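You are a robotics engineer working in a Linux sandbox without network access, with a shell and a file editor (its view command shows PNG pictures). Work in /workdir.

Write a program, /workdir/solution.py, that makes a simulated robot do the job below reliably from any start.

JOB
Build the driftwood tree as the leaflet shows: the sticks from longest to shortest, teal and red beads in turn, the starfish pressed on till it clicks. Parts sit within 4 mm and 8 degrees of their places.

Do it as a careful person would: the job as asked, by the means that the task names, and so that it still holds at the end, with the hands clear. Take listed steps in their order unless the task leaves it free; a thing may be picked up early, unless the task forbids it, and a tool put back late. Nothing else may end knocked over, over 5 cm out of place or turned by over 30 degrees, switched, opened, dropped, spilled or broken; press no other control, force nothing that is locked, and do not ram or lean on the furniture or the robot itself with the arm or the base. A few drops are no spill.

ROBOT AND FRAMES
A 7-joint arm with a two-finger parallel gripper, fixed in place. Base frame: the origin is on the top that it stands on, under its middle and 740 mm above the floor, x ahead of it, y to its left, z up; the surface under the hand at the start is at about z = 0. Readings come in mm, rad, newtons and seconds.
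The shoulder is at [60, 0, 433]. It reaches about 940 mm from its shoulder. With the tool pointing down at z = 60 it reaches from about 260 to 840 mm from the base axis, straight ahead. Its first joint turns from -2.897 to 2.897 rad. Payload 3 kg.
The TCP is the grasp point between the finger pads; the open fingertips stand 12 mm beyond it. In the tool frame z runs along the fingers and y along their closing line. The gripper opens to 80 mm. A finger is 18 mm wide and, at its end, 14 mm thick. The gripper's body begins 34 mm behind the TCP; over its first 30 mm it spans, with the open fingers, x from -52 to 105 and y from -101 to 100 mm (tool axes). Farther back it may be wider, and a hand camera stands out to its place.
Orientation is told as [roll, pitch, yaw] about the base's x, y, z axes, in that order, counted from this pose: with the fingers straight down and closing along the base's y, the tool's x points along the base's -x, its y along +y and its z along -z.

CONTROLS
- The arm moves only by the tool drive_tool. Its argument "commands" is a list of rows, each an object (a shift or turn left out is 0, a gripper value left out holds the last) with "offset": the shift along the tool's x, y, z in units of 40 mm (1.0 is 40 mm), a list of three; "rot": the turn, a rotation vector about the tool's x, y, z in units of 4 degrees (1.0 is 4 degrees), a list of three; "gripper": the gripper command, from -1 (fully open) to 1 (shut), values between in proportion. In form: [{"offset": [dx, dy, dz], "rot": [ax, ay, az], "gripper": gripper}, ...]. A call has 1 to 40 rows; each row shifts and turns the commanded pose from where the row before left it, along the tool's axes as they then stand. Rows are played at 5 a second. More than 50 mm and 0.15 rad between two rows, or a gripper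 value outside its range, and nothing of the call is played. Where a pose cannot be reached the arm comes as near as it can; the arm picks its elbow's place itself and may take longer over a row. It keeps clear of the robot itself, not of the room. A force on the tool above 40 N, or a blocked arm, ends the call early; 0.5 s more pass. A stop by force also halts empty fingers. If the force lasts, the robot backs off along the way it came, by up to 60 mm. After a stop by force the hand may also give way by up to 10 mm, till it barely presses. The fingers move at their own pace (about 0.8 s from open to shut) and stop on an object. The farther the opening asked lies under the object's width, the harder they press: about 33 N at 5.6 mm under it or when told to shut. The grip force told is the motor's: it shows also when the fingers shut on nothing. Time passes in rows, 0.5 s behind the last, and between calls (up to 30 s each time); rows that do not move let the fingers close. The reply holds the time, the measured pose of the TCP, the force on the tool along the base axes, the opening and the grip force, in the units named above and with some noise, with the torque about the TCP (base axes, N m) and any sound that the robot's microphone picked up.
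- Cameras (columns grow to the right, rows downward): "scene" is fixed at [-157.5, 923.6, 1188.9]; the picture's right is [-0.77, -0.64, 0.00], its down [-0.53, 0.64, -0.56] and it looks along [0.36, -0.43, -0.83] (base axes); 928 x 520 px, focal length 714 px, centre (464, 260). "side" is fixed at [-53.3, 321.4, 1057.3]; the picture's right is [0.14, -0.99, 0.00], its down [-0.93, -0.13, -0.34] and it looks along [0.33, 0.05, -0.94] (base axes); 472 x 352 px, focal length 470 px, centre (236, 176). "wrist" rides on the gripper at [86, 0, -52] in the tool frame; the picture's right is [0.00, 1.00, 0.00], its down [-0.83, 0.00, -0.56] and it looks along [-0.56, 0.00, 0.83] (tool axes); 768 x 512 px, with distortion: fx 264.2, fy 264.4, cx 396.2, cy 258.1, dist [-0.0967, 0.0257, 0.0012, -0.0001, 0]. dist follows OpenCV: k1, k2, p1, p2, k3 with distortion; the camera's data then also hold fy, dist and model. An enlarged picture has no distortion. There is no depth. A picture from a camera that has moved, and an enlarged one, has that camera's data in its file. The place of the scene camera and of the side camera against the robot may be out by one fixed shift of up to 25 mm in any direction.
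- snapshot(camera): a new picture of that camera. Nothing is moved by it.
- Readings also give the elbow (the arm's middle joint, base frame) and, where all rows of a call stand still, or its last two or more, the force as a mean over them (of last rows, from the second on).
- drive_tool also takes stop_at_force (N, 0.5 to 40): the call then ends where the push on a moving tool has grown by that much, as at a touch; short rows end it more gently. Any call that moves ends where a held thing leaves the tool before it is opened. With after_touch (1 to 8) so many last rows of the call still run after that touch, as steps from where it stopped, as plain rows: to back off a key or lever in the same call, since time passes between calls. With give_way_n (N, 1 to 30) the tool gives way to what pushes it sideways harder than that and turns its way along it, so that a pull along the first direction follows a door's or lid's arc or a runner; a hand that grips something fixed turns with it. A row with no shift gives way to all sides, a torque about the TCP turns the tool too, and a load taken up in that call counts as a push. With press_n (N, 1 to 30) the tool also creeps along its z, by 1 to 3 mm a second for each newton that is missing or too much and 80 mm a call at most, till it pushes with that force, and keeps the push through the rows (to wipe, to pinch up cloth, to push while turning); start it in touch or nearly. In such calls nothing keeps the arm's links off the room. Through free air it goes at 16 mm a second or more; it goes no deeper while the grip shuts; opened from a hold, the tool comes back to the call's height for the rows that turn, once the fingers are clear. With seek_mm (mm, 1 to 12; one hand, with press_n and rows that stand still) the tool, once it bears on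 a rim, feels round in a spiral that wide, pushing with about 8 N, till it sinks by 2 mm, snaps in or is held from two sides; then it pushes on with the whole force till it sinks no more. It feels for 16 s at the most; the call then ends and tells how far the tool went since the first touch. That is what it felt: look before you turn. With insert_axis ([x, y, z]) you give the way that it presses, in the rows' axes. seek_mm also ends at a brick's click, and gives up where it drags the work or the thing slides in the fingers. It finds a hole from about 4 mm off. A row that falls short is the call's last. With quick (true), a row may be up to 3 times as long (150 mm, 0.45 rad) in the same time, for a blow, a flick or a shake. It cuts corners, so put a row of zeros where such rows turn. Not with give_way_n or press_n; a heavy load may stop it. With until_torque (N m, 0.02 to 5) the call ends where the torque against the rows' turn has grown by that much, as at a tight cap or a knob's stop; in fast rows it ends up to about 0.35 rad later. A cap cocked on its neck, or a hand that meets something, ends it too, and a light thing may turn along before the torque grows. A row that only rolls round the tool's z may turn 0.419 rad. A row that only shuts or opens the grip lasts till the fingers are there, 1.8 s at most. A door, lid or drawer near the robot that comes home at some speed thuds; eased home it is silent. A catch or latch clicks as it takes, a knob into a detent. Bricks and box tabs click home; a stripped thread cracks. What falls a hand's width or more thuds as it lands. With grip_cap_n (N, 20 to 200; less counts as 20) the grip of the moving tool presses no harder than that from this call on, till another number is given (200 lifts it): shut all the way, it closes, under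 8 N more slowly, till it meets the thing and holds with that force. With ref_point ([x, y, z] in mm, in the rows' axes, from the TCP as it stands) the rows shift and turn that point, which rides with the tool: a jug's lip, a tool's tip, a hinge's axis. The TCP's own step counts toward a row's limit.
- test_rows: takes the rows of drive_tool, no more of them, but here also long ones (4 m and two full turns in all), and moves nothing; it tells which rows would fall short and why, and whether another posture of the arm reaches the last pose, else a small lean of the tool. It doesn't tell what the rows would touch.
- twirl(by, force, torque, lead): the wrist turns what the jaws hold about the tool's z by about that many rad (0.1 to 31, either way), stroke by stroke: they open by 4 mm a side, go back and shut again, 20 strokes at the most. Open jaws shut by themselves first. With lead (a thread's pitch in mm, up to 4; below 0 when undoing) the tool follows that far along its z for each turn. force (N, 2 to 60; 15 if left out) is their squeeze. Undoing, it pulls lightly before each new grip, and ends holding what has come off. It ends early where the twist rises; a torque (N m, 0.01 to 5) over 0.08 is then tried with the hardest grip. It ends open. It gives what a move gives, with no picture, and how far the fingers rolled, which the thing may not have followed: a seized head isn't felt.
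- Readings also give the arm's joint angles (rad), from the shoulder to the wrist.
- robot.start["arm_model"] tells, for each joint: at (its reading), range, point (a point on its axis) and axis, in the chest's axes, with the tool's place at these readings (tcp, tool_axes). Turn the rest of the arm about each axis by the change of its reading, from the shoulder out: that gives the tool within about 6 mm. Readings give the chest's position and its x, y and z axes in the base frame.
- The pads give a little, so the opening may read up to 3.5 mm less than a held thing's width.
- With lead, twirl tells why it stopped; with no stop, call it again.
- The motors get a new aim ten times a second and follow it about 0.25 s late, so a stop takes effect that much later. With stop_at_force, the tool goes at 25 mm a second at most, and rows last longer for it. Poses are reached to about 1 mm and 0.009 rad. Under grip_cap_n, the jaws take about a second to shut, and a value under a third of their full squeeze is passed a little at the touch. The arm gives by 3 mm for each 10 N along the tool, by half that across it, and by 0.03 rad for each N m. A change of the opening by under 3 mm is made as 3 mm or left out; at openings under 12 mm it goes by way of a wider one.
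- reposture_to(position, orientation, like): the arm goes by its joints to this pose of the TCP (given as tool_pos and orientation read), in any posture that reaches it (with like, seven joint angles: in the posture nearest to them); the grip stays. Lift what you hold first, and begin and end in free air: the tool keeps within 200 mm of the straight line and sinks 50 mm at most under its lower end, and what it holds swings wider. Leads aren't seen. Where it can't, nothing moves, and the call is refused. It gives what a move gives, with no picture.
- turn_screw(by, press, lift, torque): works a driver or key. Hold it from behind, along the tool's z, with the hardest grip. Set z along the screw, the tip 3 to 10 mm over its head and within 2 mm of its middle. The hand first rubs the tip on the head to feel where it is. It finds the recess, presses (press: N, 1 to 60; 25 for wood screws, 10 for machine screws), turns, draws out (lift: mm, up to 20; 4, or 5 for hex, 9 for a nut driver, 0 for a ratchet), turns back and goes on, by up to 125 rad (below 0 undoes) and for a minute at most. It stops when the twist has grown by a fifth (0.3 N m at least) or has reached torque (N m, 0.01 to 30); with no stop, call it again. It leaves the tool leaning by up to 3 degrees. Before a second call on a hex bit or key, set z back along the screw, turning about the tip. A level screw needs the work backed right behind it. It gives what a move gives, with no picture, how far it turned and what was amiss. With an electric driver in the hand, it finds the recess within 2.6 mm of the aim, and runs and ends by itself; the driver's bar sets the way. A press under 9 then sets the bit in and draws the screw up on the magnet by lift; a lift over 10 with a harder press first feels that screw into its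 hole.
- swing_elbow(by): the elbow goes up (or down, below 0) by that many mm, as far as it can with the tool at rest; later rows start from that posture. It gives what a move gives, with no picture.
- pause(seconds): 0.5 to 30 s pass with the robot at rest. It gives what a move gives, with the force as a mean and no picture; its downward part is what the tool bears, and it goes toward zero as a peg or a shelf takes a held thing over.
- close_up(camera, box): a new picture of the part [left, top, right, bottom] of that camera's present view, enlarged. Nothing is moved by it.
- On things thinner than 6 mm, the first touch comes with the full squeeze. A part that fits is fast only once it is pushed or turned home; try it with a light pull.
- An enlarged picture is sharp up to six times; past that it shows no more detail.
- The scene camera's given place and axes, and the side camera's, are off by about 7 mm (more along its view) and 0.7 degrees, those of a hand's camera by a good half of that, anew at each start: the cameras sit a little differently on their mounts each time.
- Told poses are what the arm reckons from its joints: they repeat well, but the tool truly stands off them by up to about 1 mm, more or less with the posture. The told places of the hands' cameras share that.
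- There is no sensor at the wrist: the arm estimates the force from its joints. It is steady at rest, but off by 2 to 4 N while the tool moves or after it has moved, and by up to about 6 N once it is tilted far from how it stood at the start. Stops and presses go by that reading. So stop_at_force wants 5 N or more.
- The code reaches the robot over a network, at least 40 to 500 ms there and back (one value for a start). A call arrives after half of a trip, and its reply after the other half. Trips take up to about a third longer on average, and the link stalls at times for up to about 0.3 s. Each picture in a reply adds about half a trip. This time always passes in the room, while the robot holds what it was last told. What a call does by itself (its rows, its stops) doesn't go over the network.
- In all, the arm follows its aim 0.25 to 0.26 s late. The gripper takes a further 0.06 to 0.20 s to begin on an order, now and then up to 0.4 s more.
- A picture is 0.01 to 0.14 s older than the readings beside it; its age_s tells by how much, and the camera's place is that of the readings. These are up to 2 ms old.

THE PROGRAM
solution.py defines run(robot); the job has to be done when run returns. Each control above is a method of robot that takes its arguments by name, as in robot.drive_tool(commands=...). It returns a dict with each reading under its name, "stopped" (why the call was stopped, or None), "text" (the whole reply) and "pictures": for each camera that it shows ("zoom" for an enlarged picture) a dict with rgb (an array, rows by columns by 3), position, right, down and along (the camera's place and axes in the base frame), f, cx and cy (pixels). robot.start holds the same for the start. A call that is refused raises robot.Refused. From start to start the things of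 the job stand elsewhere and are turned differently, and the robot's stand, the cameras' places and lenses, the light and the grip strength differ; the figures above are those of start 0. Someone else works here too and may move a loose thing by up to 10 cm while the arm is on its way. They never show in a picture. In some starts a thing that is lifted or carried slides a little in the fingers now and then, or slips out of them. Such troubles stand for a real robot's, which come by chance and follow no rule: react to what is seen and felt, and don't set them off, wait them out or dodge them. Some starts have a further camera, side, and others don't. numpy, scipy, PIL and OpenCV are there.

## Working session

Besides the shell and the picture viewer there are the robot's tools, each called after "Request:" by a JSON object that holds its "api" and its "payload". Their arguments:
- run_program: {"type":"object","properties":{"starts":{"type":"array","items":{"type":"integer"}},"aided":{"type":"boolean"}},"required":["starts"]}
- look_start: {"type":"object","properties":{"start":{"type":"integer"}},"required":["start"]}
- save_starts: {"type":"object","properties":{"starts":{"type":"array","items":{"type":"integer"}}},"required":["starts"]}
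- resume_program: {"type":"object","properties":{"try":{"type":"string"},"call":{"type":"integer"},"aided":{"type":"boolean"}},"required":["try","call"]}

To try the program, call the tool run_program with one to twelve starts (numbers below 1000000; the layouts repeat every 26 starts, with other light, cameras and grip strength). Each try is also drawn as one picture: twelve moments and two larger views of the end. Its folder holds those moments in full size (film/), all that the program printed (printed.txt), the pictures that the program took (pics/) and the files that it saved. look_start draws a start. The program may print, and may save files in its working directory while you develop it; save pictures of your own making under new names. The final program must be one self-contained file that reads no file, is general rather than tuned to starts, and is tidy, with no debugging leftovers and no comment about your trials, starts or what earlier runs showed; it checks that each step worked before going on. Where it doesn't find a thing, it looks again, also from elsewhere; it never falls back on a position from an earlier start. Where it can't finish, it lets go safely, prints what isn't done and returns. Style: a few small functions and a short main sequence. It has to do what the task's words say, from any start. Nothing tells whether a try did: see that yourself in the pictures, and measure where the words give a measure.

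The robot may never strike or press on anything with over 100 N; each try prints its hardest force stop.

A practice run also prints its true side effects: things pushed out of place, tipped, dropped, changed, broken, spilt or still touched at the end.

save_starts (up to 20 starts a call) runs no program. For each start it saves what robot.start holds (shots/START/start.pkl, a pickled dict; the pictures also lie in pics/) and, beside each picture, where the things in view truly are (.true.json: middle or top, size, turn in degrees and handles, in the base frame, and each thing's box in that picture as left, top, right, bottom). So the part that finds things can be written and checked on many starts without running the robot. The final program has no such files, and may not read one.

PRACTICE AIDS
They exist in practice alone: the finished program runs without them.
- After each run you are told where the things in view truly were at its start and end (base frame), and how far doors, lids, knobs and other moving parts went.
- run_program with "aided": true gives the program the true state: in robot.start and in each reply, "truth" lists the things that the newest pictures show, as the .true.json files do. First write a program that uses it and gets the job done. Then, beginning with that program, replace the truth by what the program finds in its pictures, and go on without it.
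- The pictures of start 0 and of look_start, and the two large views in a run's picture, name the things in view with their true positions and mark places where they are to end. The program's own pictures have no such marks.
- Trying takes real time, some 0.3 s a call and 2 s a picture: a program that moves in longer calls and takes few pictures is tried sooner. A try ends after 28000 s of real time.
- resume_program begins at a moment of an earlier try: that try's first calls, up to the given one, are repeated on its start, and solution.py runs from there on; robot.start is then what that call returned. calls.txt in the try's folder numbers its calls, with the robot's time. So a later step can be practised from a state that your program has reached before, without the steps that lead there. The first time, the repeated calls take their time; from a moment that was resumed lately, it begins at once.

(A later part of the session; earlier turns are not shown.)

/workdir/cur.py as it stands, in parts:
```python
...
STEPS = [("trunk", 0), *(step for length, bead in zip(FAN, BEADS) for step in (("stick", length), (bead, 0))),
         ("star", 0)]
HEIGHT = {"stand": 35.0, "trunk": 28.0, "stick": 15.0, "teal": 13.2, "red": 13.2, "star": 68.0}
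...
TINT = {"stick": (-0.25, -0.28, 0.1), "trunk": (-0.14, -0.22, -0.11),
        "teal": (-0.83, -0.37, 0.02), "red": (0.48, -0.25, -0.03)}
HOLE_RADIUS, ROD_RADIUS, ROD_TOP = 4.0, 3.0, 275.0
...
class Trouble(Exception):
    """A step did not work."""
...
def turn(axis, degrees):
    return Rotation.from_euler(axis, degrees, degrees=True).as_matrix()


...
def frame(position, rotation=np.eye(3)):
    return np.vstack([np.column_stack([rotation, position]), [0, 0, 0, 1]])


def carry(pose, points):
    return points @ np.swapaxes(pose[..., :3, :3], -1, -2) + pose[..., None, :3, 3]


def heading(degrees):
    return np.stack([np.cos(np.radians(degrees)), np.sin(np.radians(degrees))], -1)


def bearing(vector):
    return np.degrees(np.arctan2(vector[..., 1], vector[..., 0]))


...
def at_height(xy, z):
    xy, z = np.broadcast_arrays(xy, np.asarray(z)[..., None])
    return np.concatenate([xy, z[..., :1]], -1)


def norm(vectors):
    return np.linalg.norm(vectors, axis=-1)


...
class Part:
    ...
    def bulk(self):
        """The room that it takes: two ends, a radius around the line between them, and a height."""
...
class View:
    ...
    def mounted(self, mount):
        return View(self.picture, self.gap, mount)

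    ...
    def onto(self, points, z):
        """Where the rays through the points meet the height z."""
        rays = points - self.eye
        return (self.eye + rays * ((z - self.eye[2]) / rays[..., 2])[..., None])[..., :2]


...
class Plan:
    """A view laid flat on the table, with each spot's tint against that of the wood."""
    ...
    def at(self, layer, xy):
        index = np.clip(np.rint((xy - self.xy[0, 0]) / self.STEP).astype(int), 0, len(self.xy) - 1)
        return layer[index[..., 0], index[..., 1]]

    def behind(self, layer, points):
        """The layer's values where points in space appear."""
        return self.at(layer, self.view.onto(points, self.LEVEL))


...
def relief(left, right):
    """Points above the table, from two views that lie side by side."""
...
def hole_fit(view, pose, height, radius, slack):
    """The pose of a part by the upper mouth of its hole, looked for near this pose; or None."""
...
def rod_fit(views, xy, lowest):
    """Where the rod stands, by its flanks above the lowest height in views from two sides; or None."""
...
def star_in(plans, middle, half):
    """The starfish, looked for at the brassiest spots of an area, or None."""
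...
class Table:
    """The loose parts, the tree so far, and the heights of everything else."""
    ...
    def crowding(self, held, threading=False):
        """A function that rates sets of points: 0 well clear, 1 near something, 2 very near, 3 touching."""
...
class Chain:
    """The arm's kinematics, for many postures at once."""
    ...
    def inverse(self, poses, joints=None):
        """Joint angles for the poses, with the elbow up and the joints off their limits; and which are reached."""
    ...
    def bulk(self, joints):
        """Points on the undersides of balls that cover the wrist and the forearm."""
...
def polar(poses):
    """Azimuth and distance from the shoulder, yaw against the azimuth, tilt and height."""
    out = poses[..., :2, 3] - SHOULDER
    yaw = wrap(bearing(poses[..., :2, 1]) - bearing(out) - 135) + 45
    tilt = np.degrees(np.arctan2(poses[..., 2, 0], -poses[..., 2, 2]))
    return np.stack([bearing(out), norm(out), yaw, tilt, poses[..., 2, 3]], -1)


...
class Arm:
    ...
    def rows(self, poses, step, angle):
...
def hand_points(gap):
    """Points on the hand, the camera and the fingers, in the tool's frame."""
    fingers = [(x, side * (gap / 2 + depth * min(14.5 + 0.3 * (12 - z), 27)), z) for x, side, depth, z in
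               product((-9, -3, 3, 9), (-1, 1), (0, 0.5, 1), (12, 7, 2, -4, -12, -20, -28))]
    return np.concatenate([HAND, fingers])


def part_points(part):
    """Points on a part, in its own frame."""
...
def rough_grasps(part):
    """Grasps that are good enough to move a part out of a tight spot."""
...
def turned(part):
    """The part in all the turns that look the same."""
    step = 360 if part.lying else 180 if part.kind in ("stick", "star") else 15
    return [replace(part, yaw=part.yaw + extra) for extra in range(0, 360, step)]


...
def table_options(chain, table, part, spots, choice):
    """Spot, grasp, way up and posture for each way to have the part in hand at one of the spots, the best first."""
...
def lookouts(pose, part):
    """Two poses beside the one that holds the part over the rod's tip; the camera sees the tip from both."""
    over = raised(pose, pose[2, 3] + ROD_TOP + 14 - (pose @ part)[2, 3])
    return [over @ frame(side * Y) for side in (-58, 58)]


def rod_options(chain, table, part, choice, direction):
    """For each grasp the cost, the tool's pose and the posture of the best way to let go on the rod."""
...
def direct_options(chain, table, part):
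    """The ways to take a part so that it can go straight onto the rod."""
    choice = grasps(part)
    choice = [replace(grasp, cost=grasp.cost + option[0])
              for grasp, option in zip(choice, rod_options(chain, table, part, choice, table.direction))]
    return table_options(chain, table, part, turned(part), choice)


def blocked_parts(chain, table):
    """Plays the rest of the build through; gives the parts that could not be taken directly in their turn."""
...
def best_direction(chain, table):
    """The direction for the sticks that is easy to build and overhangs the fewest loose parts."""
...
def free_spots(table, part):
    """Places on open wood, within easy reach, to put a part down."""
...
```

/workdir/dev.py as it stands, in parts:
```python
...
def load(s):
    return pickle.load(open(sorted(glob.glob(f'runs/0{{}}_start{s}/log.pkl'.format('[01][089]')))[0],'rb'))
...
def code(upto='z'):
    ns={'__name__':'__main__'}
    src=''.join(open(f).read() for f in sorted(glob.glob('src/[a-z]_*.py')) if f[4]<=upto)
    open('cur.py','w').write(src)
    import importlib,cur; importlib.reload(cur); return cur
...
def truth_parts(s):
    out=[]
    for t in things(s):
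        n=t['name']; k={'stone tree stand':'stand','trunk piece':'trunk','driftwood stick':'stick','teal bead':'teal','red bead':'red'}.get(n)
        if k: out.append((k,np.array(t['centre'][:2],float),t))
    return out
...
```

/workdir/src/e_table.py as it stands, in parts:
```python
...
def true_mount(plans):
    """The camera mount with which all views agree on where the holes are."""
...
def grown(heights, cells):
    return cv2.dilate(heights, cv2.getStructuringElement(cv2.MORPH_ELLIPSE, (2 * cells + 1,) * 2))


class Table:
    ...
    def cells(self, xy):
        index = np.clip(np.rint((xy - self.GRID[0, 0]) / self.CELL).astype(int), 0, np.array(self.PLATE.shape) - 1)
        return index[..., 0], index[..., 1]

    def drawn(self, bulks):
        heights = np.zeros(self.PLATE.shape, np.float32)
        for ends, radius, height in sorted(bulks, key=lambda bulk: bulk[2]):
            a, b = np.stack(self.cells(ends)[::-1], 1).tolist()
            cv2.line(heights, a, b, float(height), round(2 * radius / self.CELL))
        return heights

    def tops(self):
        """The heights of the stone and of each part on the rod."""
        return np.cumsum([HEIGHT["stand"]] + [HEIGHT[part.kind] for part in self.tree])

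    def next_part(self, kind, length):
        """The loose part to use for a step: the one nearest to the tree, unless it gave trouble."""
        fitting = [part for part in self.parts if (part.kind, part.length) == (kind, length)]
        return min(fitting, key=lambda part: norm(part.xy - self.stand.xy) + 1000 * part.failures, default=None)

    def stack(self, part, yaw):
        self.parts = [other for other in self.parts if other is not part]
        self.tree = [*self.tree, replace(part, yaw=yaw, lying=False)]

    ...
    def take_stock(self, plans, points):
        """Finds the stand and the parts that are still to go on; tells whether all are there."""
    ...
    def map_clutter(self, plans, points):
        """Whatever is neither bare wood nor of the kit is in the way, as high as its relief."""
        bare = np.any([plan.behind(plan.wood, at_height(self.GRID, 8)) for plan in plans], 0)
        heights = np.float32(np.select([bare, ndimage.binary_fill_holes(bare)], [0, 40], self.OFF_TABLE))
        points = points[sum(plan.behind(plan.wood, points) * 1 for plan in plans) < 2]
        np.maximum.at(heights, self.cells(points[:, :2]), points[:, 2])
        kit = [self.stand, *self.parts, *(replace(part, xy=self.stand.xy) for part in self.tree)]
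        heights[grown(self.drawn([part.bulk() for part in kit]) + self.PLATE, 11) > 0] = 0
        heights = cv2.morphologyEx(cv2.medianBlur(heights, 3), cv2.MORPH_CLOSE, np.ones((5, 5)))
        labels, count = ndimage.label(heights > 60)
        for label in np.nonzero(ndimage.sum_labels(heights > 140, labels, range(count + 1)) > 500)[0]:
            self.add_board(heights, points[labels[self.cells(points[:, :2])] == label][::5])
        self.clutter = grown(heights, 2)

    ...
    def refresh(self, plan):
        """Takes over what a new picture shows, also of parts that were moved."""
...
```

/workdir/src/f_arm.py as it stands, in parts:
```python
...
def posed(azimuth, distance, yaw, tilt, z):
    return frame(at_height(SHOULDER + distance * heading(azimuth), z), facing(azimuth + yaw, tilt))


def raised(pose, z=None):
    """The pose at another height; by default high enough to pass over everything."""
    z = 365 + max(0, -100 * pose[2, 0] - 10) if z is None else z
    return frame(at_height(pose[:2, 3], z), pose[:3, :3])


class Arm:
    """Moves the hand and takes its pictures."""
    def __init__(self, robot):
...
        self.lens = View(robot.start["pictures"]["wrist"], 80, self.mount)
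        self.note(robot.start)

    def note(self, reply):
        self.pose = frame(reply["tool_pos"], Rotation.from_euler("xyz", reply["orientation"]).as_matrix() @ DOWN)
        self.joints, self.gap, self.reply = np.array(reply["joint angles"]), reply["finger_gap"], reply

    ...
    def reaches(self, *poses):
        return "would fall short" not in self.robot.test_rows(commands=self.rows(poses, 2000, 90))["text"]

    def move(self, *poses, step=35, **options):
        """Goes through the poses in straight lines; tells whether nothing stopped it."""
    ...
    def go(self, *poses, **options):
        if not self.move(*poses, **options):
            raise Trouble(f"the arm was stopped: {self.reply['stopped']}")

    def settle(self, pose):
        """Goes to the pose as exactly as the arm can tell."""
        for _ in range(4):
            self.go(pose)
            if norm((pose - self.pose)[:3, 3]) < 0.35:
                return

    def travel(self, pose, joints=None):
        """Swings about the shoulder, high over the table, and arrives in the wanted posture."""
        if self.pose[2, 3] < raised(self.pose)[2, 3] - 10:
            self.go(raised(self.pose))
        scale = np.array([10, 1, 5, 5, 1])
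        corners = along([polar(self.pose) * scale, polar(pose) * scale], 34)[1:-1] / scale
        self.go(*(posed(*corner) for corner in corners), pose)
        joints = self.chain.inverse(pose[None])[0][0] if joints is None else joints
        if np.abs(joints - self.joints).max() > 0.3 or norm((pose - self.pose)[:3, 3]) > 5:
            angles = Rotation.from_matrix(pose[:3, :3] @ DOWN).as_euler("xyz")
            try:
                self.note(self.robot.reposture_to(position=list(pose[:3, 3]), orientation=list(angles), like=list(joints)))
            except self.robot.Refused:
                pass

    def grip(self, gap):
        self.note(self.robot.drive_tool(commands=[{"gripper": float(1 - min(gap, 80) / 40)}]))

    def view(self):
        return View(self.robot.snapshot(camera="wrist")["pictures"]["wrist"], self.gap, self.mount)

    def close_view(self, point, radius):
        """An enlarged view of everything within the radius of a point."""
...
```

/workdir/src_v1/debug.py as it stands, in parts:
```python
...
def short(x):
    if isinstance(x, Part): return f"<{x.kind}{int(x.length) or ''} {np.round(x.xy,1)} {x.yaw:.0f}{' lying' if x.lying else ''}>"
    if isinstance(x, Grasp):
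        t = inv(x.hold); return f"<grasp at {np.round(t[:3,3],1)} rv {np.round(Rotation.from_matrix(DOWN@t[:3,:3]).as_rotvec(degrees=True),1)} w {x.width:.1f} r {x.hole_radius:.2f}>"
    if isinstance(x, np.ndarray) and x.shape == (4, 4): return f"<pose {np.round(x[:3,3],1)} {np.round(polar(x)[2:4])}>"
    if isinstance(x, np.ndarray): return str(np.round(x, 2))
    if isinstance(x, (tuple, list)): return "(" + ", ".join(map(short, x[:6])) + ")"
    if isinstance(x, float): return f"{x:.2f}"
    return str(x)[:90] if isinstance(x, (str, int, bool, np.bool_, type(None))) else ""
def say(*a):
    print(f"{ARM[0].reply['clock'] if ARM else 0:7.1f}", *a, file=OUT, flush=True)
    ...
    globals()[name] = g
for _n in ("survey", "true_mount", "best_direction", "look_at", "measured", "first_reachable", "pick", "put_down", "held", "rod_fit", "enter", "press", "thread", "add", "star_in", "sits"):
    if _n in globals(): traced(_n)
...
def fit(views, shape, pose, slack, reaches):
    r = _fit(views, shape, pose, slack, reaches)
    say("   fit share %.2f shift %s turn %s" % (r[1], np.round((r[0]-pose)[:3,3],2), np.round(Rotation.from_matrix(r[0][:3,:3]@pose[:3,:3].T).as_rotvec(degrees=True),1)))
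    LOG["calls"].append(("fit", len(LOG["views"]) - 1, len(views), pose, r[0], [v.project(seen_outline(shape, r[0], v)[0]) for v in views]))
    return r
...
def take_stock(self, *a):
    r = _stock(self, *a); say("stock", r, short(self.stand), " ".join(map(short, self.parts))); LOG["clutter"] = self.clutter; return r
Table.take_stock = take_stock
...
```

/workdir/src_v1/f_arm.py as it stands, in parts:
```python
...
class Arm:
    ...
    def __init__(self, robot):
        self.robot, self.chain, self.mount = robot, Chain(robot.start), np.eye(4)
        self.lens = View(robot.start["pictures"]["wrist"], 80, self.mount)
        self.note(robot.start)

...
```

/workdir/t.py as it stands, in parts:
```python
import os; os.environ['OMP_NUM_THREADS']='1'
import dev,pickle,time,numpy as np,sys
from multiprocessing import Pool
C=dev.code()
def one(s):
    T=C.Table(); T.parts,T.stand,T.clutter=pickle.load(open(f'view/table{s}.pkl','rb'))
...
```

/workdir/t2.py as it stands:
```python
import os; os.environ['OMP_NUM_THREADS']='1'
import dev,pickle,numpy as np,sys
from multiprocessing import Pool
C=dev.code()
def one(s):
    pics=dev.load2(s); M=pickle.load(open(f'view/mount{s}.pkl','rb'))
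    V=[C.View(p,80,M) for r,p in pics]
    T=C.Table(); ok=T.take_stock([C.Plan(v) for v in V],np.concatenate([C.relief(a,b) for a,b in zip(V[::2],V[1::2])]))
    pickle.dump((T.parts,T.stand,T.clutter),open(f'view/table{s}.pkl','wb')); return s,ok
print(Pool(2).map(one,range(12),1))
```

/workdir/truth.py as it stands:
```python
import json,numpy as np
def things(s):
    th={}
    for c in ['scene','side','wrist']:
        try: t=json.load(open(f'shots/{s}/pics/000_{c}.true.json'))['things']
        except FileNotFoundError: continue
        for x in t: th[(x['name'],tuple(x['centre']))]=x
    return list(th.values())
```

```bash
cd /workdir && cat > why.py <<'E'
import dev,pickle,numpy as np,sys
C=dev.code(); inv=np.linalg.inv
def why(T,ch,part):
    rate=T.crowding(part); rows=[]; G=C.rough_grasps(part); S=C.turned(part)
    poses=np.array([spot.pose()@g.drag@inv(g.hold) for g in G for spot in S]); J,OK=ch.inverse(poses); print('   reachable',OK.sum(),'of',len(OK))
    for k in np.nonzero(OK)[0]:
        g,spot,pose=G[k//len(S)],S[k%len(S)],poses[k]
        hp=np.concatenate([C.hand_points(g.opening),C.carry(g.hold,C.part_points(part))]); P=C.carry(pose,hp)
        bad=rate(P[:,None])==3; B=ch.bulk(J[k:k+1])[0]; bb=rate(B[:,None])==3
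        rows.append((bad.sum()+bb.sum(),np.round(C.polar(pose)[1:4]),round(inv(g.hold)[0,3]),round(g.cost,1),bad.sum(),np.round(hp[bad][:1]),np.round(P[bad][:1]),bb.sum(),np.nonzero(bb)[0][:1]//110,np.round(B[bb][:1])))
    for r in sorted(rows,key=lambda r:r[0])[:4]: print('   ',*r)
if __name__=='__main__':
  for s,xy in eval(sys.argv[1]):
    T=C.Table(); T.parts,T.stand,T.clutter=pickle.load(open(f'view/table{s}.pkl','rb')); ch=C.Chain(pickle.load(open(f'shots/{s%26}/start.pkl','rb')))
    part=min(T.parts,key=lambda p:C.norm(p.xy-xy)); print(s,part,np.round(C.polar(part.pose())[:2])); why(T,ch,part)
E
python3 why.py '[(6,(558,-647)),(7,(781,343))]'; python3 - <<'E'
import dev,numpy as np
for s in range(26):
    for k,xy,t in dev.truth_parts(s):
        r=np.linalg.norm(xy-(60,0))
        if r>735: print(s,k,t['size'][0],xy,round(r),'yaw vs radial',round((t['yaw']-np.degrees(np.arctan2(xy[1],xy[0]-60))+90)%180-90))
E
```

```text
6 Part(kind='stick', xy=array([ 557.71526396, -646.52824587]), yaw=np.float64(-67.01069052245677), length=228, lying=False, failures=0) [-52. 816.]
   reachable 372 of 1386
    1 [782. 191.  35.] 38 4.4 1 [[  9. -57.   2.]] [[ 578. -586.   20.]] 0 [] []
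    1 [760.  10. -17.] -60 5.3 1 [[-163.    7.   66.]] [[ 660. -714.    0.]] 0 [] []
    1 [760.  10.  -8.] -60 5.1 1 [[-171.    7.   39.]] [[ 660. -714.    0.]] 0 [] []
    2 [729. 164.   0.] 90 1.7 2 [[ 26. -50. -85.]] [[ 579. -568.   99.]] 0 [] []
7 Part(kind='stick', xy=array([781.34570437, 342.74096447]), yaw=np.float64(66.30781166668564), length=78, lying=False, failures=0) [ 25. 799.]
   reachable 144 of 594
    7 [799.  -4.  -8.] 0 5.8 7 [[ 20.  25. -34.]] [[749. 357.  46.]] 0 [] []
    11 [799.  -4. -17.] 0 6.0 11 [[ 16.  25. -34.]] [[748. 357.  44.]] 0 [] []
    14 [809.  -5. -17.] 14 6.1 14 [[ 21.  13. -46.]] [[751. 355.  54.]] 0 [] []
    16 [767.  41. -25.] -25 4.1 16 [[ -21. -101.  -42.]] [[847. 288.  63.]] 0 [] []
1 stick 198.0 [186. 742.] 753 yaw vs radial -53
3 stick 108.0 [394. 690.] 767 yaw vs radial -72
4 stick 78.0 [ 246. -762.] 784 yaw vs radial 15
6 stick 228.0 [ 552. -646.] 812 yaw vs radial -16
7 teal 22.0 [663. 422.] 736 yaw vs radial -14
7 stick 78.0 [779. 342.] 796 yaw vs radial 39
9 stick 198.0 [744. 333.] 761 yaw vs radial 52
10 stick 198.0 [ 680. -397.] 736 yaw vs radial -80
12 stick 198.0 [795. 278.] 786 yaw vs radial -35
13 stick 198.0 [738. 312.] 746 yaw vs radial -76
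15 stick 198.0 [343. 752.] 803 yaw vs radial -86
16 stick 198.0 [307. 747.] 787 yaw vs radial -17
17 stick 198.0 [202. 736.] 750 yaw vs radial -82
17 stick 108.0 [422. 677.] 768 yaw vs radial -43
18 stick 198.0 [204. 739.] 753 yaw vs radial -47
19 stick 108.0 [212. 767.] 782 yaw vs radial -22
21 stick 198.0 [393. 675.] 753 yaw vs radial -43
22 stick 198.0 [ 735. -366.] 768 yaw vs radial 38
23 stick 108.0 [ 92. 746.] 747 yaw vs radial -54
24 stick 198.0 [257. 714.] 741 yaw vs radial -68
25 stick 108.0 [247. 728.] 752 yaw vs radial 33
```

```bash
cd /workdir && python3 - <<'E'
p='src/e_table.py'; s=open(p).read()
a=s.index('        points = points[sum('); b=s.index('        heights = cv2.morphologyEx')
s=s[:a]+'''        kit = [self.stand, *self.parts, *(replace(part, xy=self.stand.xy) for part in self.tree)]
        kit = grown(self.drawn([part.bulk() for part in kit]) + self.PLATE, 11) > 0
        points = points[sum(plan.behind(plan.wood | plan.seen & kit[self.cells(plan.xy)], points) for plan in plans) < 2]
        np.maximum.at(heights, self.cells(points[:, :2]), points[:, 2])
        heights[kit] = 0
'''+s[b:]
open(p,'w').write(s)
E
cat > src/h_main.py <<'E'
# ---------------------------------------------------------------- looking

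def survey(arm, table):
    """Looks over the whole table, from other places too if something is missing; tells whether all is there."""
    pairs = []
    arm.grip(80)
    for distance, first in ((470, -99), (600, -82), (370, -82)):
        azimuths = np.arange(first, 100, 33) * (1 if polar(arm.pose)[0] < 0 else -1)
        for azimuth, yaw in zip(azimuths, (90, -90) * 4):
            arm.travel(posed(azimuth, distance, yaw, 22, 410))
            left = arm.view()
            arm.go(arm.pose @ frame(40 * Y))
            pairs.append((left, arm.view()))
        if not table.tree:
            arm.mount = true_mount([Plan(view.mounted(np.eye(4))) for pair in pairs for view in pair])
        pairs = [[view.mounted(arm.mount) for view in pair] for pair in pairs]
        points = np.concatenate([relief(*pair) for pair in pairs])
        if table.take_stock([Plan(view) for pair in pairs for view in pair], points):
            return True
    return False


def look_at(arm, table, part):
    """Looks at a part and its surroundings from above."""
    azimuth, distance = polar(part.pose())[:2]
    arm.travel(posed(azimuth, np.clip(distance, 350, 660), 90 if polar(arm.pose)[2] > -20 else -90, 22, 365))
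    plan = Plan(arm.view())
    table.refresh(plan)
    star = part.kind == "star" and star_in([plan], part.xy, 150)
    if star:
        part.xy, part.yaw, part.lying = star.xy, star.yaw, star.lying


def measured(arm, part, grasp, spot):
    """The spot on the table as a close view shows it, or None if the part is not there."""
    pose = spot.pose()
    if part.kind == "star":
        view = arm.close_view(carry(pose, 30 * Z)[0], 50)
        pose, share = fit([view], star_outline, pose, np.array([4, 4, 0.3, 3, 3, 6]), (4, 2, 1))
        yaw = bearing(pose[:2, 2 if part.lying else 0])
        return replace(spot, xy=pose[:2, 3], yaw=yaw) if share > 0.4 else None
    height = HEIGHT[part.kind]
    view = arm.close_view(at_height(spot.xy, height), 22)
    pose = hole_fit(view, pose, height, HOLE_RADIUS, np.array([5, 5, 10, 0, 0, 0]))
    if pose is None or abs(pose[2, 3]) > 0.12 * (view.eye[2] - height):
        return None
    mouth = carry(pose, height * Z)[0]
    grasp.hole_radius = HOLE_RADIUS * (view.eye[2] - height) / (view.eye[2] - mouth[2])
    return replace(spot, xy=view.onto(mouth, height))


def held(arm, part, grasp):
    """The grasp as a close view shows it now."""
    pose, height = arm.pose @ grasp.hold, HEIGHT[part.kind]
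    if part.kind == "star":
        view = arm.close_view(carry(pose, 20 * Z)[0], 42)
        pose, share = fit([view], star_outline, pose, np.array([3, 3, 3, 4, 4, 4]), (4, 2, 1, 0.6))
        pose = pose if share > 0.25 else None
    else:
        view = arm.close_view(carry(pose, height * Z)[0], 20)
        pose = hole_fit(view, pose, height, grasp.hole_radius, np.array([3, 3, 2, 0, 0, 0]))
    if pose is None or arm.gap < grasp.width - 5:
        raise Trouble(f"the {part.kind} has slipped")
    return replace(grasp, hold=inv(arm.pose) @ pose)


def find_rod(arm, table, pose, grasp):
    """Measures the rod's tip from both sides of the held part."""
    views = []
    for lookout in lookouts(pose, grasp.hold):
        arm.go(lookout)
        views.append(arm.close_view(at_height(table.stand.xy, ROD_TOP - 10), 28))
    xy = rod_fit(views, table.stand.xy, max(table.tops()[-1] + 4, 245))
    if xy is None:
        raise Trouble("the rod is not where it was seen")
    table.stand.xy = xy


def sits(arm, table):
    """Whether the newest part is seen around the rod, on top of the others."""
    top = table.tree[-1]
    azimuth, distance = polar(table.stand.pose())[:2]
    arm.travel(posed(azimuth + 8, distance, 90 if polar(arm.pose)[2] > -20 else -90, 22, 365))
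    plan = Plan(arm.view())
    tints = plan.behind(plan.tint, at_height(table.stand.xy + 7 * heading(np.arange(0, 360, 20)), table.tops()[-1]))
    say("   sits", {kind: round(np.median(norm(tints - TINT[kind])) / norm(np.array(TINT[kind])), 2) for kind in TINT})
    return top.kind == min(TINT, key=lambda kind: np.median(norm(tints - TINT[kind])))


# ---------------------------------------------------------------- handling

def first_reachable(arm, options):
    """Goes over the first option whose way down the robot itself also accepts."""
    for _, (spot, grasp, way, joints) in zip(range(8), options):
        arm.travel(way[-1], joints)
        if arm.reaches(*way[::-1]):
            return spot, grasp, way
    return None


def pick(arm, part, options):
    """Takes the part and lifts it; tells whether there was a way to."""
    chosen = first_reachable(arm, options)
    if not chosen:
        return False
    spot, grasp, way = chosen
    arm.grip(80)
    arm.go(way[3], frame((way[2] + 0.4 * (way[3] - way[2]))[:3, 3], way[0][:3, :3]))
    arm.way_out = way[3:]
    seen = measured(arm, part, grasp, spot)
    if not seen or norm(seen.xy - spot.xy) > 7:
        part.xy = (seen or part).xy
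        raise Trouble(f"the {part.kind} is not where it was seen")
    way[:3] = [seen.pose() @ inv(spot.pose()) @ pose for pose in way[:3]]
    arm.grip(grasp.opening)
    arm.way_out = way[1:]
    arm.go(way[2])
    arm.settle(way[1])
    if not arm.move(way[0], stop_at_force=8) and arm.pose[2, 3] > way[0][2, 3] + 2.5:
        raise Trouble(f"the fingers met something above the {part.kind}")
    hold = inv(arm.pose) @ seen.pose() @ grasp.drag
    say("   joints", np.round(arm.joints - arm.chain.inverse(arm.pose[None])[0][0], 2))
    arm.grip(0)
    if not -7 < arm.gap - grasp.width < 4:
        arm.grip(grasp.opening)
        raise Trouble(f"the fingers did not close on the {part.kind}")
    arm.load = part, replace(grasp, hold=hold, width=arm.gap, opening=grasp.width + 13, drag=np.eye(4))
    arm.withdraw()
    return True


def put_down(arm, table):
    """Lays the held part on free wood."""
    part, grasp = arm.load
    chosen = first_reachable(arm, table_options(arm.chain, table, part, free_spots(table, part), [grasp]))
    if not chosen:
        raise Trouble(f"there is no room to put the {part.kind} down")
    spot, _, way = chosen
    arm.way_out = way[1:]
    arm.go(way[3], way[2])
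    arm.move(way[1], raised(way[0], way[0][2, 3] + 3), stop_at_force=7)
    arm.move(raised(way[0], way[0][2, 3] - 0.5), step=1, stop_at_force=6)
    arm.release()
    part.xy, part.yaw = spot.xy, spot.yaw
    arm.withdraw()


def enter(arm, table, part, grasp, pose):
    """Feels the part's hole onto the rod's tip; gives the grasp that did it."""
    yaw = bearing((pose @ grasp.hold)[:2, 0])
    for nudge in (0, 0), (0, 0), *(2.2 * heading(np.arange(0, 360, 60))):
        grasp = held(arm, part, grasp)
        over = frame(at_height(table.stand.xy + nudge, ROD_TOP + 5), turn("z", yaw)) @ inv(grasp.hold)
        arm.go(raised(over, over[2, 3] + 7))
        arm.settle(over)
        if arm.move(raised(over, over[2, 3] - 13), stop_at_force=7) or (arm.pose @ grasp.hold)[2, 3] < ROD_TOP - 5:
            return grasp
        arm.go(raised(arm.pose, over[2, 3] + 7))
    raise Trouble(f"the {part.kind} does not go onto the rod")


def press(arm, seat):
    """Pushes the starfish down until it clicks."""
    arm.move(raised(arm.pose, seat - 3), step=2, stop_at_force=6)
    z = arm.pose[2, 3]
    while z > seat - 10 and arm.reply["wrist_force"][2] < 34:
        if "click" in str(arm.reply.get("heard")):
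            return True
        z -= 0.8
        arm.move(raised(arm.pose, z))
        say("   press", arm.reply["tool_pos"], arm.reply["wrist_force"], arm.reply["torque"], z, seat)
    return False


def thread(arm, table):
    """Puts the held part on the rod and lowers it as far as the hand can follow."""
    part, grasp = arm.load
    (cost, pose, joints), = rod_options(arm.chain, table, part, [grasp], table.direction)
    if not np.isfinite(cost):
        raise Trouble(f"the hand cannot bring the {part.kind} to the rod")
    arm.travel(raised(pose), joints)
    lowest = (pose @ grasp.hold)[2, 3]
    find_rod(arm, table, pose, held(arm, part, grasp))
    grasp = enter(arm, table, part, grasp, pose)
    z = arm.pose[2, 3] + lowest - (arm.pose @ grasp.hold)[2, 3]
    if part.kind != "star":
        arm.move(raised(arm.pose, z), stop_at_force=12)
    elif not press(arm, z):
        say("the starfish does not click")
    table.stack(part, bearing((arm.pose @ grasp.hold)[:2, 0]))
    arm.release()
    arm.withdraw()


# ---------------------------------------------------------------- the job

def move_aside(arm, table, part):
    """Moves a part from a tight spot to open wood; tells whether there was a way to."""
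    look_at(arm, table, part)
    if pick(arm, part, table_options(arm.chain, table, part, turned(part), rough_grasps(part))):
        put_down(arm, table)
        return True
    return False


def add(arm, table, part):
    """One try at putting a part on the tree."""
    if part.kind in ("trunk", "stick"):
        for other in list(blocked_parts(arm.chain, table)):
            if other is not part and not other.failures:
                other.failures = 1
                other.failures = 1 - move_aside(arm, table, other)
    look_at(arm, table, part)
    if not pick(arm, part, direct_options(arm.chain, table, part)):
        if not move_aside(arm, table, part):
            raise Trouble(f"the hand does not fit around the {part.kind}")
        return add(arm, table, part)
    thread(arm, table)
    if part.kind != "star" and not sits(arm, table):
        say("NOT SITTING")


def recover(arm, table):
    """Gets the hand up and empty."""
    arm.note(arm.robot.pause(seconds=1))
    if arm.load and arm.gap < arm.load[1].width - 5:
        arm.load[0].xy = (arm.pose @ arm.load[1].hold)[:2, 3]
        say("LOST", short(arm.load[0]), short(arm.pose))
        arm.release()
    arm.withdraw()
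    if arm.load:
        put_down(arm, table)


def run(robot):
    arm, table = Arm(robot), Table()
    survey(arm, table)
    table.direction = best_direction(arm.chain, table)
    for step, (kind, length) in enumerate(STEPS):
        for attempt in range(4):
            part = table.next_part(kind, length)
            try:
                if len(table.tree) == step:
                    add(arm, table, part)
            except Trouble as trouble:
                say("TROUBLE", trouble)
                part.failures += 1
                recover(arm, table)
                if attempt == 1:
                    survey(arm, table)
        if len(table.tree) == step:
            print("gave up at", kind, length)
            return
    arm.view()
E
python3 - <<'E'
p='/workdir/src/f_arm.py'; s=open(p).read()
s=s.replace("""        self.robot, self.chain, self.mount, self.load = robot, Chain(robot.start), np.eye(4), None
""","""        self.robot, self.chain, self.mount = robot, Chain(robot.start), np.eye(4)
        self.load, self.way_out = None, []
""")
s=s.replace('''    def travel(self, pose, joints=None):
        """Swings about the shoulder, high over the table, and arrives in the wanted posture."""
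        if self.pose[2, 3] < raised(self.pose)[2, 3] - 10:
            self.go(raised(self.pose))
''','''    def withdraw(self):
        """Goes up to the travelling height, by the way that it came down."""
        way = [pose for pose in self.way_out if pose[2, 3] > self.pose[2, 3]]
        if way or self.pose[2, 3] < raised(self.pose)[2, 3] - 10:
            self.go(*way or [raised(self.pose)], step=25)
        self.way_out = []

    def travel(self, pose, joints=None):
        """Swings about the shoulder, high over the table, and arrives in the wanted posture."""
        self.withdraw()
''')
s=s.replace('''    def view(self):''','''    def release(self):
        self.grip(self.load[1].opening)
        self.load = None

    def view(self):''')
open(p,'w').write(s)
p='/workdir/src/debug.py'; s=open(p).read()
s=s.replace('"star_in", "sits")','"star_in", "sits", "move_aside", "recover")')
s=s.replace('''    if isinstance(x, (tuple, list)): return "(" + ", ".join(map(short, x[:6])) + ")"''','''    if isinstance(x, (tuple, list)): return "(" + ", ".join(map(short, x[:3] if len(x) < 4 else x[:1])) + ")"''')
s=s.replace('''LOG["clutter"] = self.clutter; return r''','''LOG.setdefault("tables", []).append(([vars(p).copy() for p in self.parts], vars(self.stand).copy(), np.float16(self.clutter))); return r''')
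open(p,'w').write(s)
E
cd /workdir; sh build.sh dev;  python3 t2.py; python3 t.py '[6,7]'
```

```text
[(0, True), (1, True), (2, True), (3, True), (4, True), (5, True), (6, True), (7, True), (8, True), (9, True), (10, True), (11, True)]
6: stand [ 358. -325.] dir 36 parts 16 (10.8s 7.7s)
  stick228 [ 558. -647.] NO WAY (0.9s)
  star0 [ 402. -782.] [140.  18.] cost 1.1 -> [120. 446.] (0.6s)
7: stand [408. 279.] dir 48 parts 16 (9.3s 6.0s)
  stick78 [781. 343.] [196.  35.] cost 4.3 -> [   0. -446.] (0.9s)
  star0 [814. 166.] [  7. -10.] cost 0.6 -> [  60. -450.] (0.6s)
```

Request:
{"api": "run_program", "payload": {"starts": [0,1,2,3,4,5,6,7]}}

```text
start 0: the program ran to its end; ended at 826 s after 418 calls; force stops 0; side effects: none; picture: runs/013_start0/film.png
truly, at the start (base frame, mm): stone tree stand middle [310.0, 330.0, 137.0], turned -90.0 degrees; trunk piece middle [200.0, 174.0, 14.0], turned 134.0 degrees; driftwood stick middle [225.0, 441.0, 8.0], turned 6.0 degrees; teal bead middle [482.0, 114.0, 7.0], turned 163.0 degrees; driftwood stick middle [221.0, 90.0, 8.0], turned 2.0 degrees; red bead middle [386.0, 72.0, 7.0], turned 54.0 degrees; driftwood stick middle [386.0, 585.0, 8.0], turned -103.0 degrees; teal bead middle [78.0, 322.0, 7.0], turned -129.0 degrees; driftwood stick middle [424.0, 357.0, 8.0], turned 91.0 degrees; red bead middle [444.0, 169.0, 7.0], turned -34.0 degrees; driftwood stick middle [287.0, -14.0, 8.0], turned 8.0 degrees; teal bead middle [282.0, 161.0, 7.0], turned -1.0 degrees; driftwood stick middle [217.0, 636.0, 8.0], turned -60.0 degrees; red bead middle [190.0, 341.0, 7.0], turned -151.0 degrees; driftwood stick middle [484.0, -38.0, 8.0], turned -74.0 degrees; teal bead middle [375.0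, 158.0, 7.0], turned 121.0 degrees
truly, at the end (base frame, mm): stone tree stand middle [310.0, 330.0, 137.0], turned -90.0 degrees; trunk piece middle [310.0, 330.0, 49.0], turned -165.0 degrees; driftwood stick middle [309.0, 330.0, 70.0], turned -120.0 degrees; teal bead middle [482.0, 114.0, 7.0], turned 163.0 degrees; driftwood stick middle [310.0, 331.0, 98.0], turned 84.0 degrees; red bead middle [386.0, 72.0, 7.0], turned 54.0 degrees; driftwood stick middle [310.0, 330.0, 126.0], turned 41.0 degrees; teal bead middle [78.0, 322.0, 7.0], turned -129.0 degrees; driftwood stick middle [457.0, 416.0, 8.0], turned 93.0 degrees; red bead middle [444.0, 169.0, 7.0], turned -34.0 degrees; driftwood stick middle [287.0, -14.0, 8.0], turned 8.0 degrees; teal bead middle [309.0, 331.0, 84.0], turned 75.0 degrees; driftwood stick middle [217.0, 636.0, 8.0], turned -60.0 degrees; red bead middle [310.0, 330.0, 112.0], turned 107.0 degrees; driftwood stick middle [484.0, -38.0, 8.0], turned -74.0 degrees; teal bead middle [311.0, 330.0, 140.0], turned -141.0 degrees
gave up at stick 168

start 1: the program did not end by itself; ended at 82 s after 36 calls; force stops 0; side effects: none; picture: runs/013_start1/film.png
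truly, at the start (base frame, mm): stone tree stand middle [94.0, 386.0, 137.0], turned -163.0 degrees; trunk piece middle [243.0, 29.0, 14.0], turned -63.0 degrees; driftwood stick middle [214.0, 557.0, 8.0], turned 0.0 degrees; teal bead middle [307.0, 211.0, 7.0], turned -78.0 degrees; driftwood stick middle [248.0, 131.0, 8.0], turned -2.0 degrees; red bead middle [191.0, 44.0, 7.0], turned 65.0 degrees; driftwood stick middle [186.0, 742.0, 8.0], turned -153.0 degrees; teal bead middle [401.0, 363.0, 7.0], turned 134.0 degrees; driftwood stick middle [342.0, 456.0, 8.0], turned -156.0 degrees; red bead middle [394.0, 214.0, 7.0], turned 91.0 degrees; driftwood stick middle [437.0, 117.0, 8.0], turned -101.0 degrees; teal bead middle [215.0, 435.0, 7.0], turned 175.0 degrees; driftwood stick middle [312.0, 635.0, 8.0], turned 13.0 degrees; red bead middle [401.0, 275.0, 7.0], turned -144.0 degrees; driftwood stick middle [357.0, -2.0, 8.0], turned -87.0 degrees; teal bead middle [186.0, 261.0, 7.0], turned 14.0 degrees
truly, at the end (base frame, mm): stone tree stand middle [94.0, 386.0, 137.0], turned -163.0 degrees; trunk piece middle [243.0, 29.0, 14.0], turned -63.0 degrees; driftwood stick middle [214.0, 557.0, 8.0], turned 0.0 degrees; teal bead middle [307.0, 211.0, 7.0], turned -78.0 degrees; driftwood stick middle [248.0, 131.0, 8.0], turned -2.0 degrees; red bead middle [191.0, 44.0, 7.0], turned 65.0 degrees; driftwood stick middle [186.0, 742.0, 8.0], turned -153.0 degrees; teal bead middle [401.0, 363.0, 7.0], turned 134.0 degrees; driftwood stick middle [342.0, 456.0, 8.0], turned -156.0 degrees; red bead middle [394.0, 214.0, 7.0], turned 91.0 degrees; driftwood stick middle [437.0, 117.0, 8.0], turned -101.0 degrees; teal bead middle [215.0, 435.0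, 7.0], turned 175.0 degrees; driftwood stick middle [312.0, 635.0, 8.0], turned 13.0 degrees; red bead middle [401.0, 275.0, 7.0], turned -144.0 degrees; driftwood stick middle [357.0, -2.0, 8.0], turned -87.0 degrees; teal bead middle [186.0, 261.0, 7.0], turned 14.0 degrees

start 2: the program ran to its end; ended at 1037 s after 629 calls; force stops 8, the hardest at 56 N; side effects: drift star is still touched; picture: runs/013_start2/film.png
truly, at the start (base frame, mm): stone tree stand middle [297.0, 302.0, 137.0], turned -89.0 degrees; trunk piece middle [319.0, 161.0, 14.0], turned -121.0 degrees; driftwood stick middle [330.0, 470.0, 8.0], turned 4.0 degrees; teal bead middle [429.0, 245.0, 7.0], turned -120.0 degrees; driftwood stick middle [249.0, 20.0, 8.0], turned 2.0 degrees; red bead middle [124.0, 440.0, 7.0], turned -18.0 degrees; driftwood stick middle [254.0, 672.0, 8.0], turned -22.0 degrees; teal bead middle [449.0, 53.0, 7.0], turned -140.0 degrees; driftwood stick middle [320.0, 405.0, 8.0], turned 2.0 degrees; red bead middle [341.0, 69.0, 7.0], turned -42.0 degrees; driftwood stick middle [393.0, -54.0, 8.0], turned -25.0 degrees; teal bead middle [376.0, 193.0, 7.0], turned 62.0 degrees; driftwood stick middle [324.0, 551.0, 8.0], turned 25.0 degrees; red bead middle [173.0, 282.0, 7.0], turned -73.0 degrees; driftwood stick middle [397.0, -221.0, 8.0], turned -55.0 degrees; teal bead middle [124.0, 312.0, 7.0], turned 133.0 degrees
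truly, at the end (base frame, mm): stone tree stand middle [298.0, 302.0, 299.0], turned -89.0 degrees; trunk piece middle [299.0, 302.0, 210.0], turned -54.0 degrees; driftwood stick middle [297.0, 303.0, 232.0], turned 25.0 degrees; teal bead middle [297.0, 302.0, 301.0], turned -72.0 degrees; driftwood stick middle [297.0, 303.0, 260.0], turned 48.0 degrees; red bead middle [298.0, 303.0, 329.0], turned -39.0 degrees; driftwood stick middle [298.0, 302.0, 287.0], turned -175.0 degrees; teal bead middle [298.0, 302.0, 413.0], turned 4.0 degrees; driftwood stick middle [299.0, 303.0, 315.0], turned -141.0 degrees; red bead middle [297.0, 303.0, 385.0], turned -5.0 degrees; driftwood stick middle [297.0, 303.0, 343.0], turned 3.0 degrees; teal bead middle [298.0, 303.0, 246.0], turned 146.0 degrees; driftwood stick middle [297.0, 302.0, 371.0], turned 39.0 degrees; red bead middle [298.0, 303.0, 274.0], turned -149.0 degrees; driftwood stick middle [298.0, 302.0, 399.0], turned 18.0 degrees; teal bead middle [297.0, 302.0, 357.0], turned 78.0 degrees

start 3: the program ran to its end; ended at 1038 s after 473 calls; force stops 0; side effects: none; picture: runs/013_start3/film.png
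truly, at the start (base frame, mm): stone tree stand middle [310.0, 395.0, 137.0], turned -88.0 degrees; trunk piece middle [389.0, 199.0, 14.0], turned 117.0 degrees; driftwood stick middle [296.0, 574.0, 8.0], turned 1.0 degrees; teal bead middle [507.0, 110.0, 7.0], turned 125.0 degrees; driftwood stick middle [226.0, 141.0, 8.0], turned -1.0 degrees; red bead middle [423.0, 349.0, 7.0], turned 145.0 degrees; driftwood stick middle [226.0, 664.0, 8.0], turned -21.0 degrees; teal bead middle [336.0, 269.0, 7.0], turned 175.0 degrees; driftwood stick middle [323.0, 515.0, 8.0], turned 2.0 degrees; red bead middle [408.0, 276.0, 7.0], turned -53.0 degrees; driftwood stick middle [298.0, 41.0, 8.0], turned 27.0 degrees; teal bead middle [369.0, -41.0, 7.0], turned 118.0 degrees; driftwood stick middle [394.0, 690.0, 8.0], turned -8.0 degrees; red bead middle [156.0, 238.0, 7.0], turned 65.0 degrees; driftwood stick middle [194.0, -78.0, 8.0], turned -179.0 degrees; teal bead middle [194.0, 494.0, 7.0], turned -125.0 degrees
truly, at the end (base frame, mm): stone tree stand middle [310.0, 395.0, 137.0], turned -88.0 degrees; trunk piece middle [310.0, 395.0, 49.0], turned 141.0 degrees; driftwood stick middle [310.0, 396.0, 70.0], turned -155.0 degrees; teal bead middle [507.0, 110.0, 7.0], turned 125.0 degrees; driftwood stick middle [309.0, 396.0, 98.0], turned 48.0 degrees; red bead middle [309.0, 396.0, 112.0], turned -147.0 degrees; driftwood stick middle [309.0, 396.0, 126.0], turned -175.0 degrees; teal bead middle [309.0, 395.0, 84.0], turned -103.0 degrees; driftwood stick middle [347.0, 534.0, 8.0], turned 4.0 degrees; red bead middle [408.0, 276.0, 7.0], turned -53.0 degrees; driftwood stick middle [298.0, 41.0, 8.0], turned 27.0 degrees; teal bead middle [369.0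, -41.0, 7.0], turned 118.0 degrees; driftwood stick middle [394.0, 690.0, 8.0], turned -8.0 degrees; red bead middle [4.0, -447.0, 7.0], turned -107.0 degrees; driftwood stick middle [194.0, -78.0, 8.0], turned -179.0 degrees; teal bead middle [310.0, 395.0, 140.0], turned -168.0 degrees
gave up at stick 168

start 4: the program did not end by itself; ended at 77 s after 36 calls; force stops 0; side effects: none; picture: runs/013_start4/film.png
truly, at the start (base frame, mm): stone tree stand middle [140.0, -410.0, 137.0], turned -67.0 degrees; trunk piece middle [357.0, -508.0, 14.0], turned 102.0 degrees; driftwood stick middle [280.0, -176.0, 8.0], turned 0.0 degrees; teal bead middle [277.0, -495.0, 7.0], turned 36.0 degrees; driftwood stick middle [288.0, -631.0, 8.0], turned 0.0 degrees; red bead middle [203.0, -569.0, 7.0], turned 84.0 degrees; driftwood stick middle [436.0, -21.0, 8.0], turned 44.0 degrees; teal bead middle [52.0, -718.0, 7.0], turned -48.0 degrees; driftwood stick middle [264.0, -270.0, 8.0], turned 173.0 degrees; red bead middle [411.0, -332.0, 7.0], turned 87.0 degrees; driftwood stick middle [237.0, -686.0, 8.0], turned 0.0 degrees; teal bead middle [265.0, -444.0, 7.0], turned 169.0 degrees; driftwood stick middle [234.0, -118.0, 8.0], turned 6.0 degrees; red bead middle [378.0, -439.0, 7.0], turned -131.0 degrees; driftwood stick middle [246.0, -762.0, 8.0], turned 119.0 degrees; teal bead middle [275.0, -356.0, 7.0], turned -11.0 degrees
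truly, at the end (base frame, mm): stone tree stand middle [140.0, -410.0, 137.0], turned -67.0 degrees; trunk piece middle [357.0, -508.0, 14.0], turned 102.0 degrees; driftwood stick middle [280.0, -176.0, 8.0], turned 0.0 degrees; teal bead middle [277.0, -495.0, 7.0], turned 36.0 degrees; driftwood stick middle [288.0, -631.0, 8.0], turned 0.0 degrees; red bead middle [203.0, -569.0, 7.0], turned 84.0 degrees; driftwood stick middle [436.0, -21.0, 8.0], turned 44.0 degrees; teal bead middle [52.0, -718.0, 7.0], turned -48.0 degrees; driftwood stick middle [264.0, -270.0, 8.0], turned 173.0 degrees; red bead middle [411.0, -332.0, 7.0], turned 87.0 degrees; driftwood stick middle [237.0, -686.0, 8.0], turned 0.0 degrees; teal bead middle [265.0, -444.0, 7.0], turned 169.0 degrees; driftwood stick middle [234.0, -118.0, 8.0], turned 6.0 degrees; red bead middle [378.0, -439.0, 7.0], turned -131.0 degrees; driftwood stick middle [246.0, -762.0, 8.0], turned 119.0 degrees; teal bead middle [275.0, -356.0, 7.0], turned -11.0 degrees

start 5: the program ran to its end; ended at 1065 s after 491 calls; force stops 0; side effects: drift stick on the floor; drift stick on the floor; picture: runs/013_start5/film.png
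truly, at the start (base frame, mm): stone tree stand middle [367.0, 182.0, 137.0], turned -56.0 degrees; trunk piece middle [410.0, 41.0, 14.0], turned 108.0 degrees; driftwood stick middle [626.0, 173.0, 8.0], turned -43.0 degrees; teal bead middle [376.0, -49.0, 7.0], turned 163.0 degrees; driftwood stick middle [308.0, -142.0, 8.0], turned -41.0 degrees; red bead middle [294.0, 43.0, 7.0], turned -106.0 degrees; driftwood stick middle [669.0, 355.0, 8.0], turned -65.0 degrees; teal bead middle [241.0, -288.0, 7.0], turned 56.0 degrees; driftwood stick middle [561.0, -2.0, 8.0], turned -174.0 degrees; red bead middle [340.0, 19.0, 7.0], turned -5.0 degrees; driftwood stick middle [362.0, -358.0, 8.0], turned 27.0 degrees; teal bead middle [503.0, 206.0, 7.0], turned -146.0 degrees; driftwood stick middle [756.0, 134.0, 8.0], turned -28.0 degrees; red bead middle [596.0, 124.0, 7.0], turned -166.0 degrees; driftwood stick middle [193.0, -136.0, 8.0], turned 43.0 degrees; teal bead middle [276.0, -29.0, 7.0], turned 119.0 degrees
truly, at the end (base frame, mm): stone tree stand middle [367.0, 182.0, 137.0], turned -56.0 degrees; trunk piece middle [367.0, 183.0, 49.0], turned -163.0 degrees; driftwood stick middle [446.0, 243.0, 8.0], turned -36.0 degrees; teal bead middle [367.0, 182.0, 125.0], turned -151.0 degrees; driftwood stick middle [369.0, 182.0, 83.0], turned -35.0 degrees; red bead middle [367.0, 182.0, 97.0], turned -1.0 degrees; driftwood stick middle [368.0, 181.0, 111.0], turned -78.0 degrees; teal bead middle [241.0, -288.0, 7.0], turned 56.0 degrees; driftwood stick middle [59.0, 452.0, -732.0], turned -89.0 degrees; red bead middle [340.0, 19.0, 7.0], turned -5.0 degrees; driftwood stick middle [362.0, -358.0, 8.0], turned 27.0 degrees; teal bead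 middle [519.0, 224.0, 7.0], turned -179.0 degrees; driftwood stick middle [756.0, 134.0, 8.0], turned -28.0 degrees; red bead middle [596.0, 124.0, 7.0], turned -166.0 degrees; driftwood stick middle [-62.0, 507.0, -732.0], turned 159.0 degrees; teal bead middle [368.0, 181.0, 69.0], turned 137.0 degrees
most recent call last):
  File "solution.py", line 1252, in run
    _run(robot)
    ~~~~^^^^^^^
  File "solution.py", line 1185, in run
    add(arm, table, part)
    ~~~^^^^^^^^^^^^^^^^^^
  File "solution.py", line 1219, in g
    r = f(*a, **k)
  File "solution.py", line 1149, in add
    if part.kind in ("trunk", "stick"):
       ^^^^^^^^^
AttributeError: 'NoneType' object has no attribute 'kind'

start 6: the program ran to its end; ended at 970 s after 497 calls; force stops 0; side effects: none; picture: runs/013_start6/film.png
truly, at the start (base frame, mm): stone tree stand middle [354.0, -327.0, 137.0], turned 116.0 degrees; trunk piece middle [461.0, -516.0, 14.0], turned -146.0 degrees; driftwood stick middle [281.0, -199.0, 8.0], turned 2.0 degrees; teal bead middle [189.0, -360.0, 7.0], turned -142.0 degrees; driftwood stick middle [552.0, -646.0, 8.0], turned -69.0 degrees; red bead middle [209.0, -263.0, 7.0], turned -144.0 degrees; driftwood stick middle [435.0, -45.0, 8.0], turned -97.0 degrees; teal bead middle [255.0, -480.0, 7.0], turned -130.0 degrees; driftwood stick middle [200.0, -94.0, 8.0], turned 140.0 degrees; red bead middle [154.0, -722.0, 7.0], turned 171.0 degrees; driftwood stick middle [244.0, -620.0, 8.0], turned -60.0 degrees; teal bead middle [143.0, -289.0, 7.0], turned -108.0 degrees; driftwood stick middle [317.0, 39.0, 8.0], turned 10.0 degrees; red bead middle [403.0, -549.0, 7.0], turned 70.0 degrees; driftwood stick middle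 [353.0, -652.0, 8.0], turned -17.0 degrees; teal bead middle [363.0, -120.0, 7.0], turned 54.0 degrees
truly, at the end (base frame, mm): stone tree stand middle [354.0, -327.0, 137.0], turned 116.0 degrees; trunk piece middle [354.0, -328.0, 49.0], turned -72.0 degrees; driftwood stick middle [354.0, -327.0, 70.0], turned 37.0 degrees; teal bead middle [353.0, -327.0, 84.0], turned -77.0 degrees; driftwood stick middle [354.0, -327.0, 98.0], turned 60.0 degrees; red bead middle [355.0, -326.0, 112.0], turned -138.0 degrees; driftwood stick middle [353.0, -327.0, 126.0], turned -163.0 degrees; teal bead middle [354.0, -327.0, 140.0], turned -122.0 degrees; driftwood stick middle [180.0, -60.0, 8.0], turned 144.0 degrees; red bead middle [154.0, -722.0, 7.0], turned 171.0 degrees; driftwood stick middle [244.0, -620.0, 8.0], turned -60.0 degrees; teal bead middle [143.0, -289.0, 7.0], turned -108.0 degrees; driftwood stick middle [317.0, 39.0, 8.0], turned 10.0 degrees; red bead middle [403.0, -549.0, 7.0], turned 70.0 degrees; driftwood stick middle [353.0, -652.0, 8.0], turned -17.0 degrees; teal bead middle [363.0, -120.0, 7.0], turned 54.0 degrees
gave up at stick 168

start 7: the program did not end by itself; ended at 85 s after 37 calls; force stops 0; side effects: none; picture: runs/013_start7/film.png
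truly, at the start (base frame, mm): stone tree stand middle [405.0, 277.0, 137.0], turned -12.0 degrees; trunk piece middle [471.0, 140.0, 14.0], turned 132.0 degrees; driftwood stick middle [209.0, 261.0, 8.0], turned 91.0 degrees; teal bead middle [407.0, 123.0, 7.0], turned 163.0 degrees; driftwood stick middle [618.0, 238.0, 8.0], turned 95.0 degrees; red bead middle [555.0, 377.0, 7.0], turned 123.0 degrees; driftwood stick middle [17.0, 401.0, 8.0], turned -81.0 degrees; teal bead middle [540.0, 173.0, 7.0], turned 8.0 degrees; driftwood stick middle [285.0, 314.0, 8.0], turned 88.0 degrees; red bead middle [404.0, 40.0, 7.0], turned -160.0 degrees; driftwood stick middle [685.0, 264.0, 8.0], turned 93.0 degrees; teal bead middle [663.0, 422.0, 7.0], turned 21.0 degrees; driftwood stick middle [124.0, 350.0, 8.0], turned 87.0 degrees; red bead middle [276.0, 104.0, 7.0], turned -5.0 degrees; driftwood stick middle [779.0, 342.0, 8.0], turned -116.0 degrees; teal bead middle [736.0, 148.0, 7.0], turned -64.0 degrees
truly, at the end (base frame, mm): stone tree stand middle [405.0, 277.0, 137.0], turned -12.0 degrees; trunk piece middle [471.0, 140.0, 14.0], turned 132.0 degrees; driftwood stick middle [209.0, 261.0, 8.0], turned 91.0 degrees; teal bead middle [407.0, 123.0, 7.0], turned 163.0 degrees; driftwood stick middle [618.0, 238.0, 8.0], turned 95.0 degrees; red bead middle [555.0, 377.0, 7.0], turned 123.0 degrees; driftwood stick middle [17.0, 401.0, 8.0], turned -81.0 degrees; teal bead middle [540.0, 173.0, 7.0], turned 8.0 degrees; driftwood stick middle [285.0, 314.0, 8.0], turned 88.0 degrees; red bead middle [404.0, 40.0, 7.0], turned -160.0 degrees; driftwood stick middle [685.0, 264.0, 8.0], turned 93.0 degrees; teal bead middle [663.0, 422.0, 7.0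], turned 21.0 degrees; driftwood stick middle [124.0, 350.0, 8.0], turned 87.0 degrees; red bead middle [276.0, 104.0, 7.0], turned -5.0 degrees; driftwood stick middle [779.0, 342.0, 8.0], turned -116.0 degrees; teal bead middle [736.0, 148.0, 7.0], turned -64.0 degrees
```

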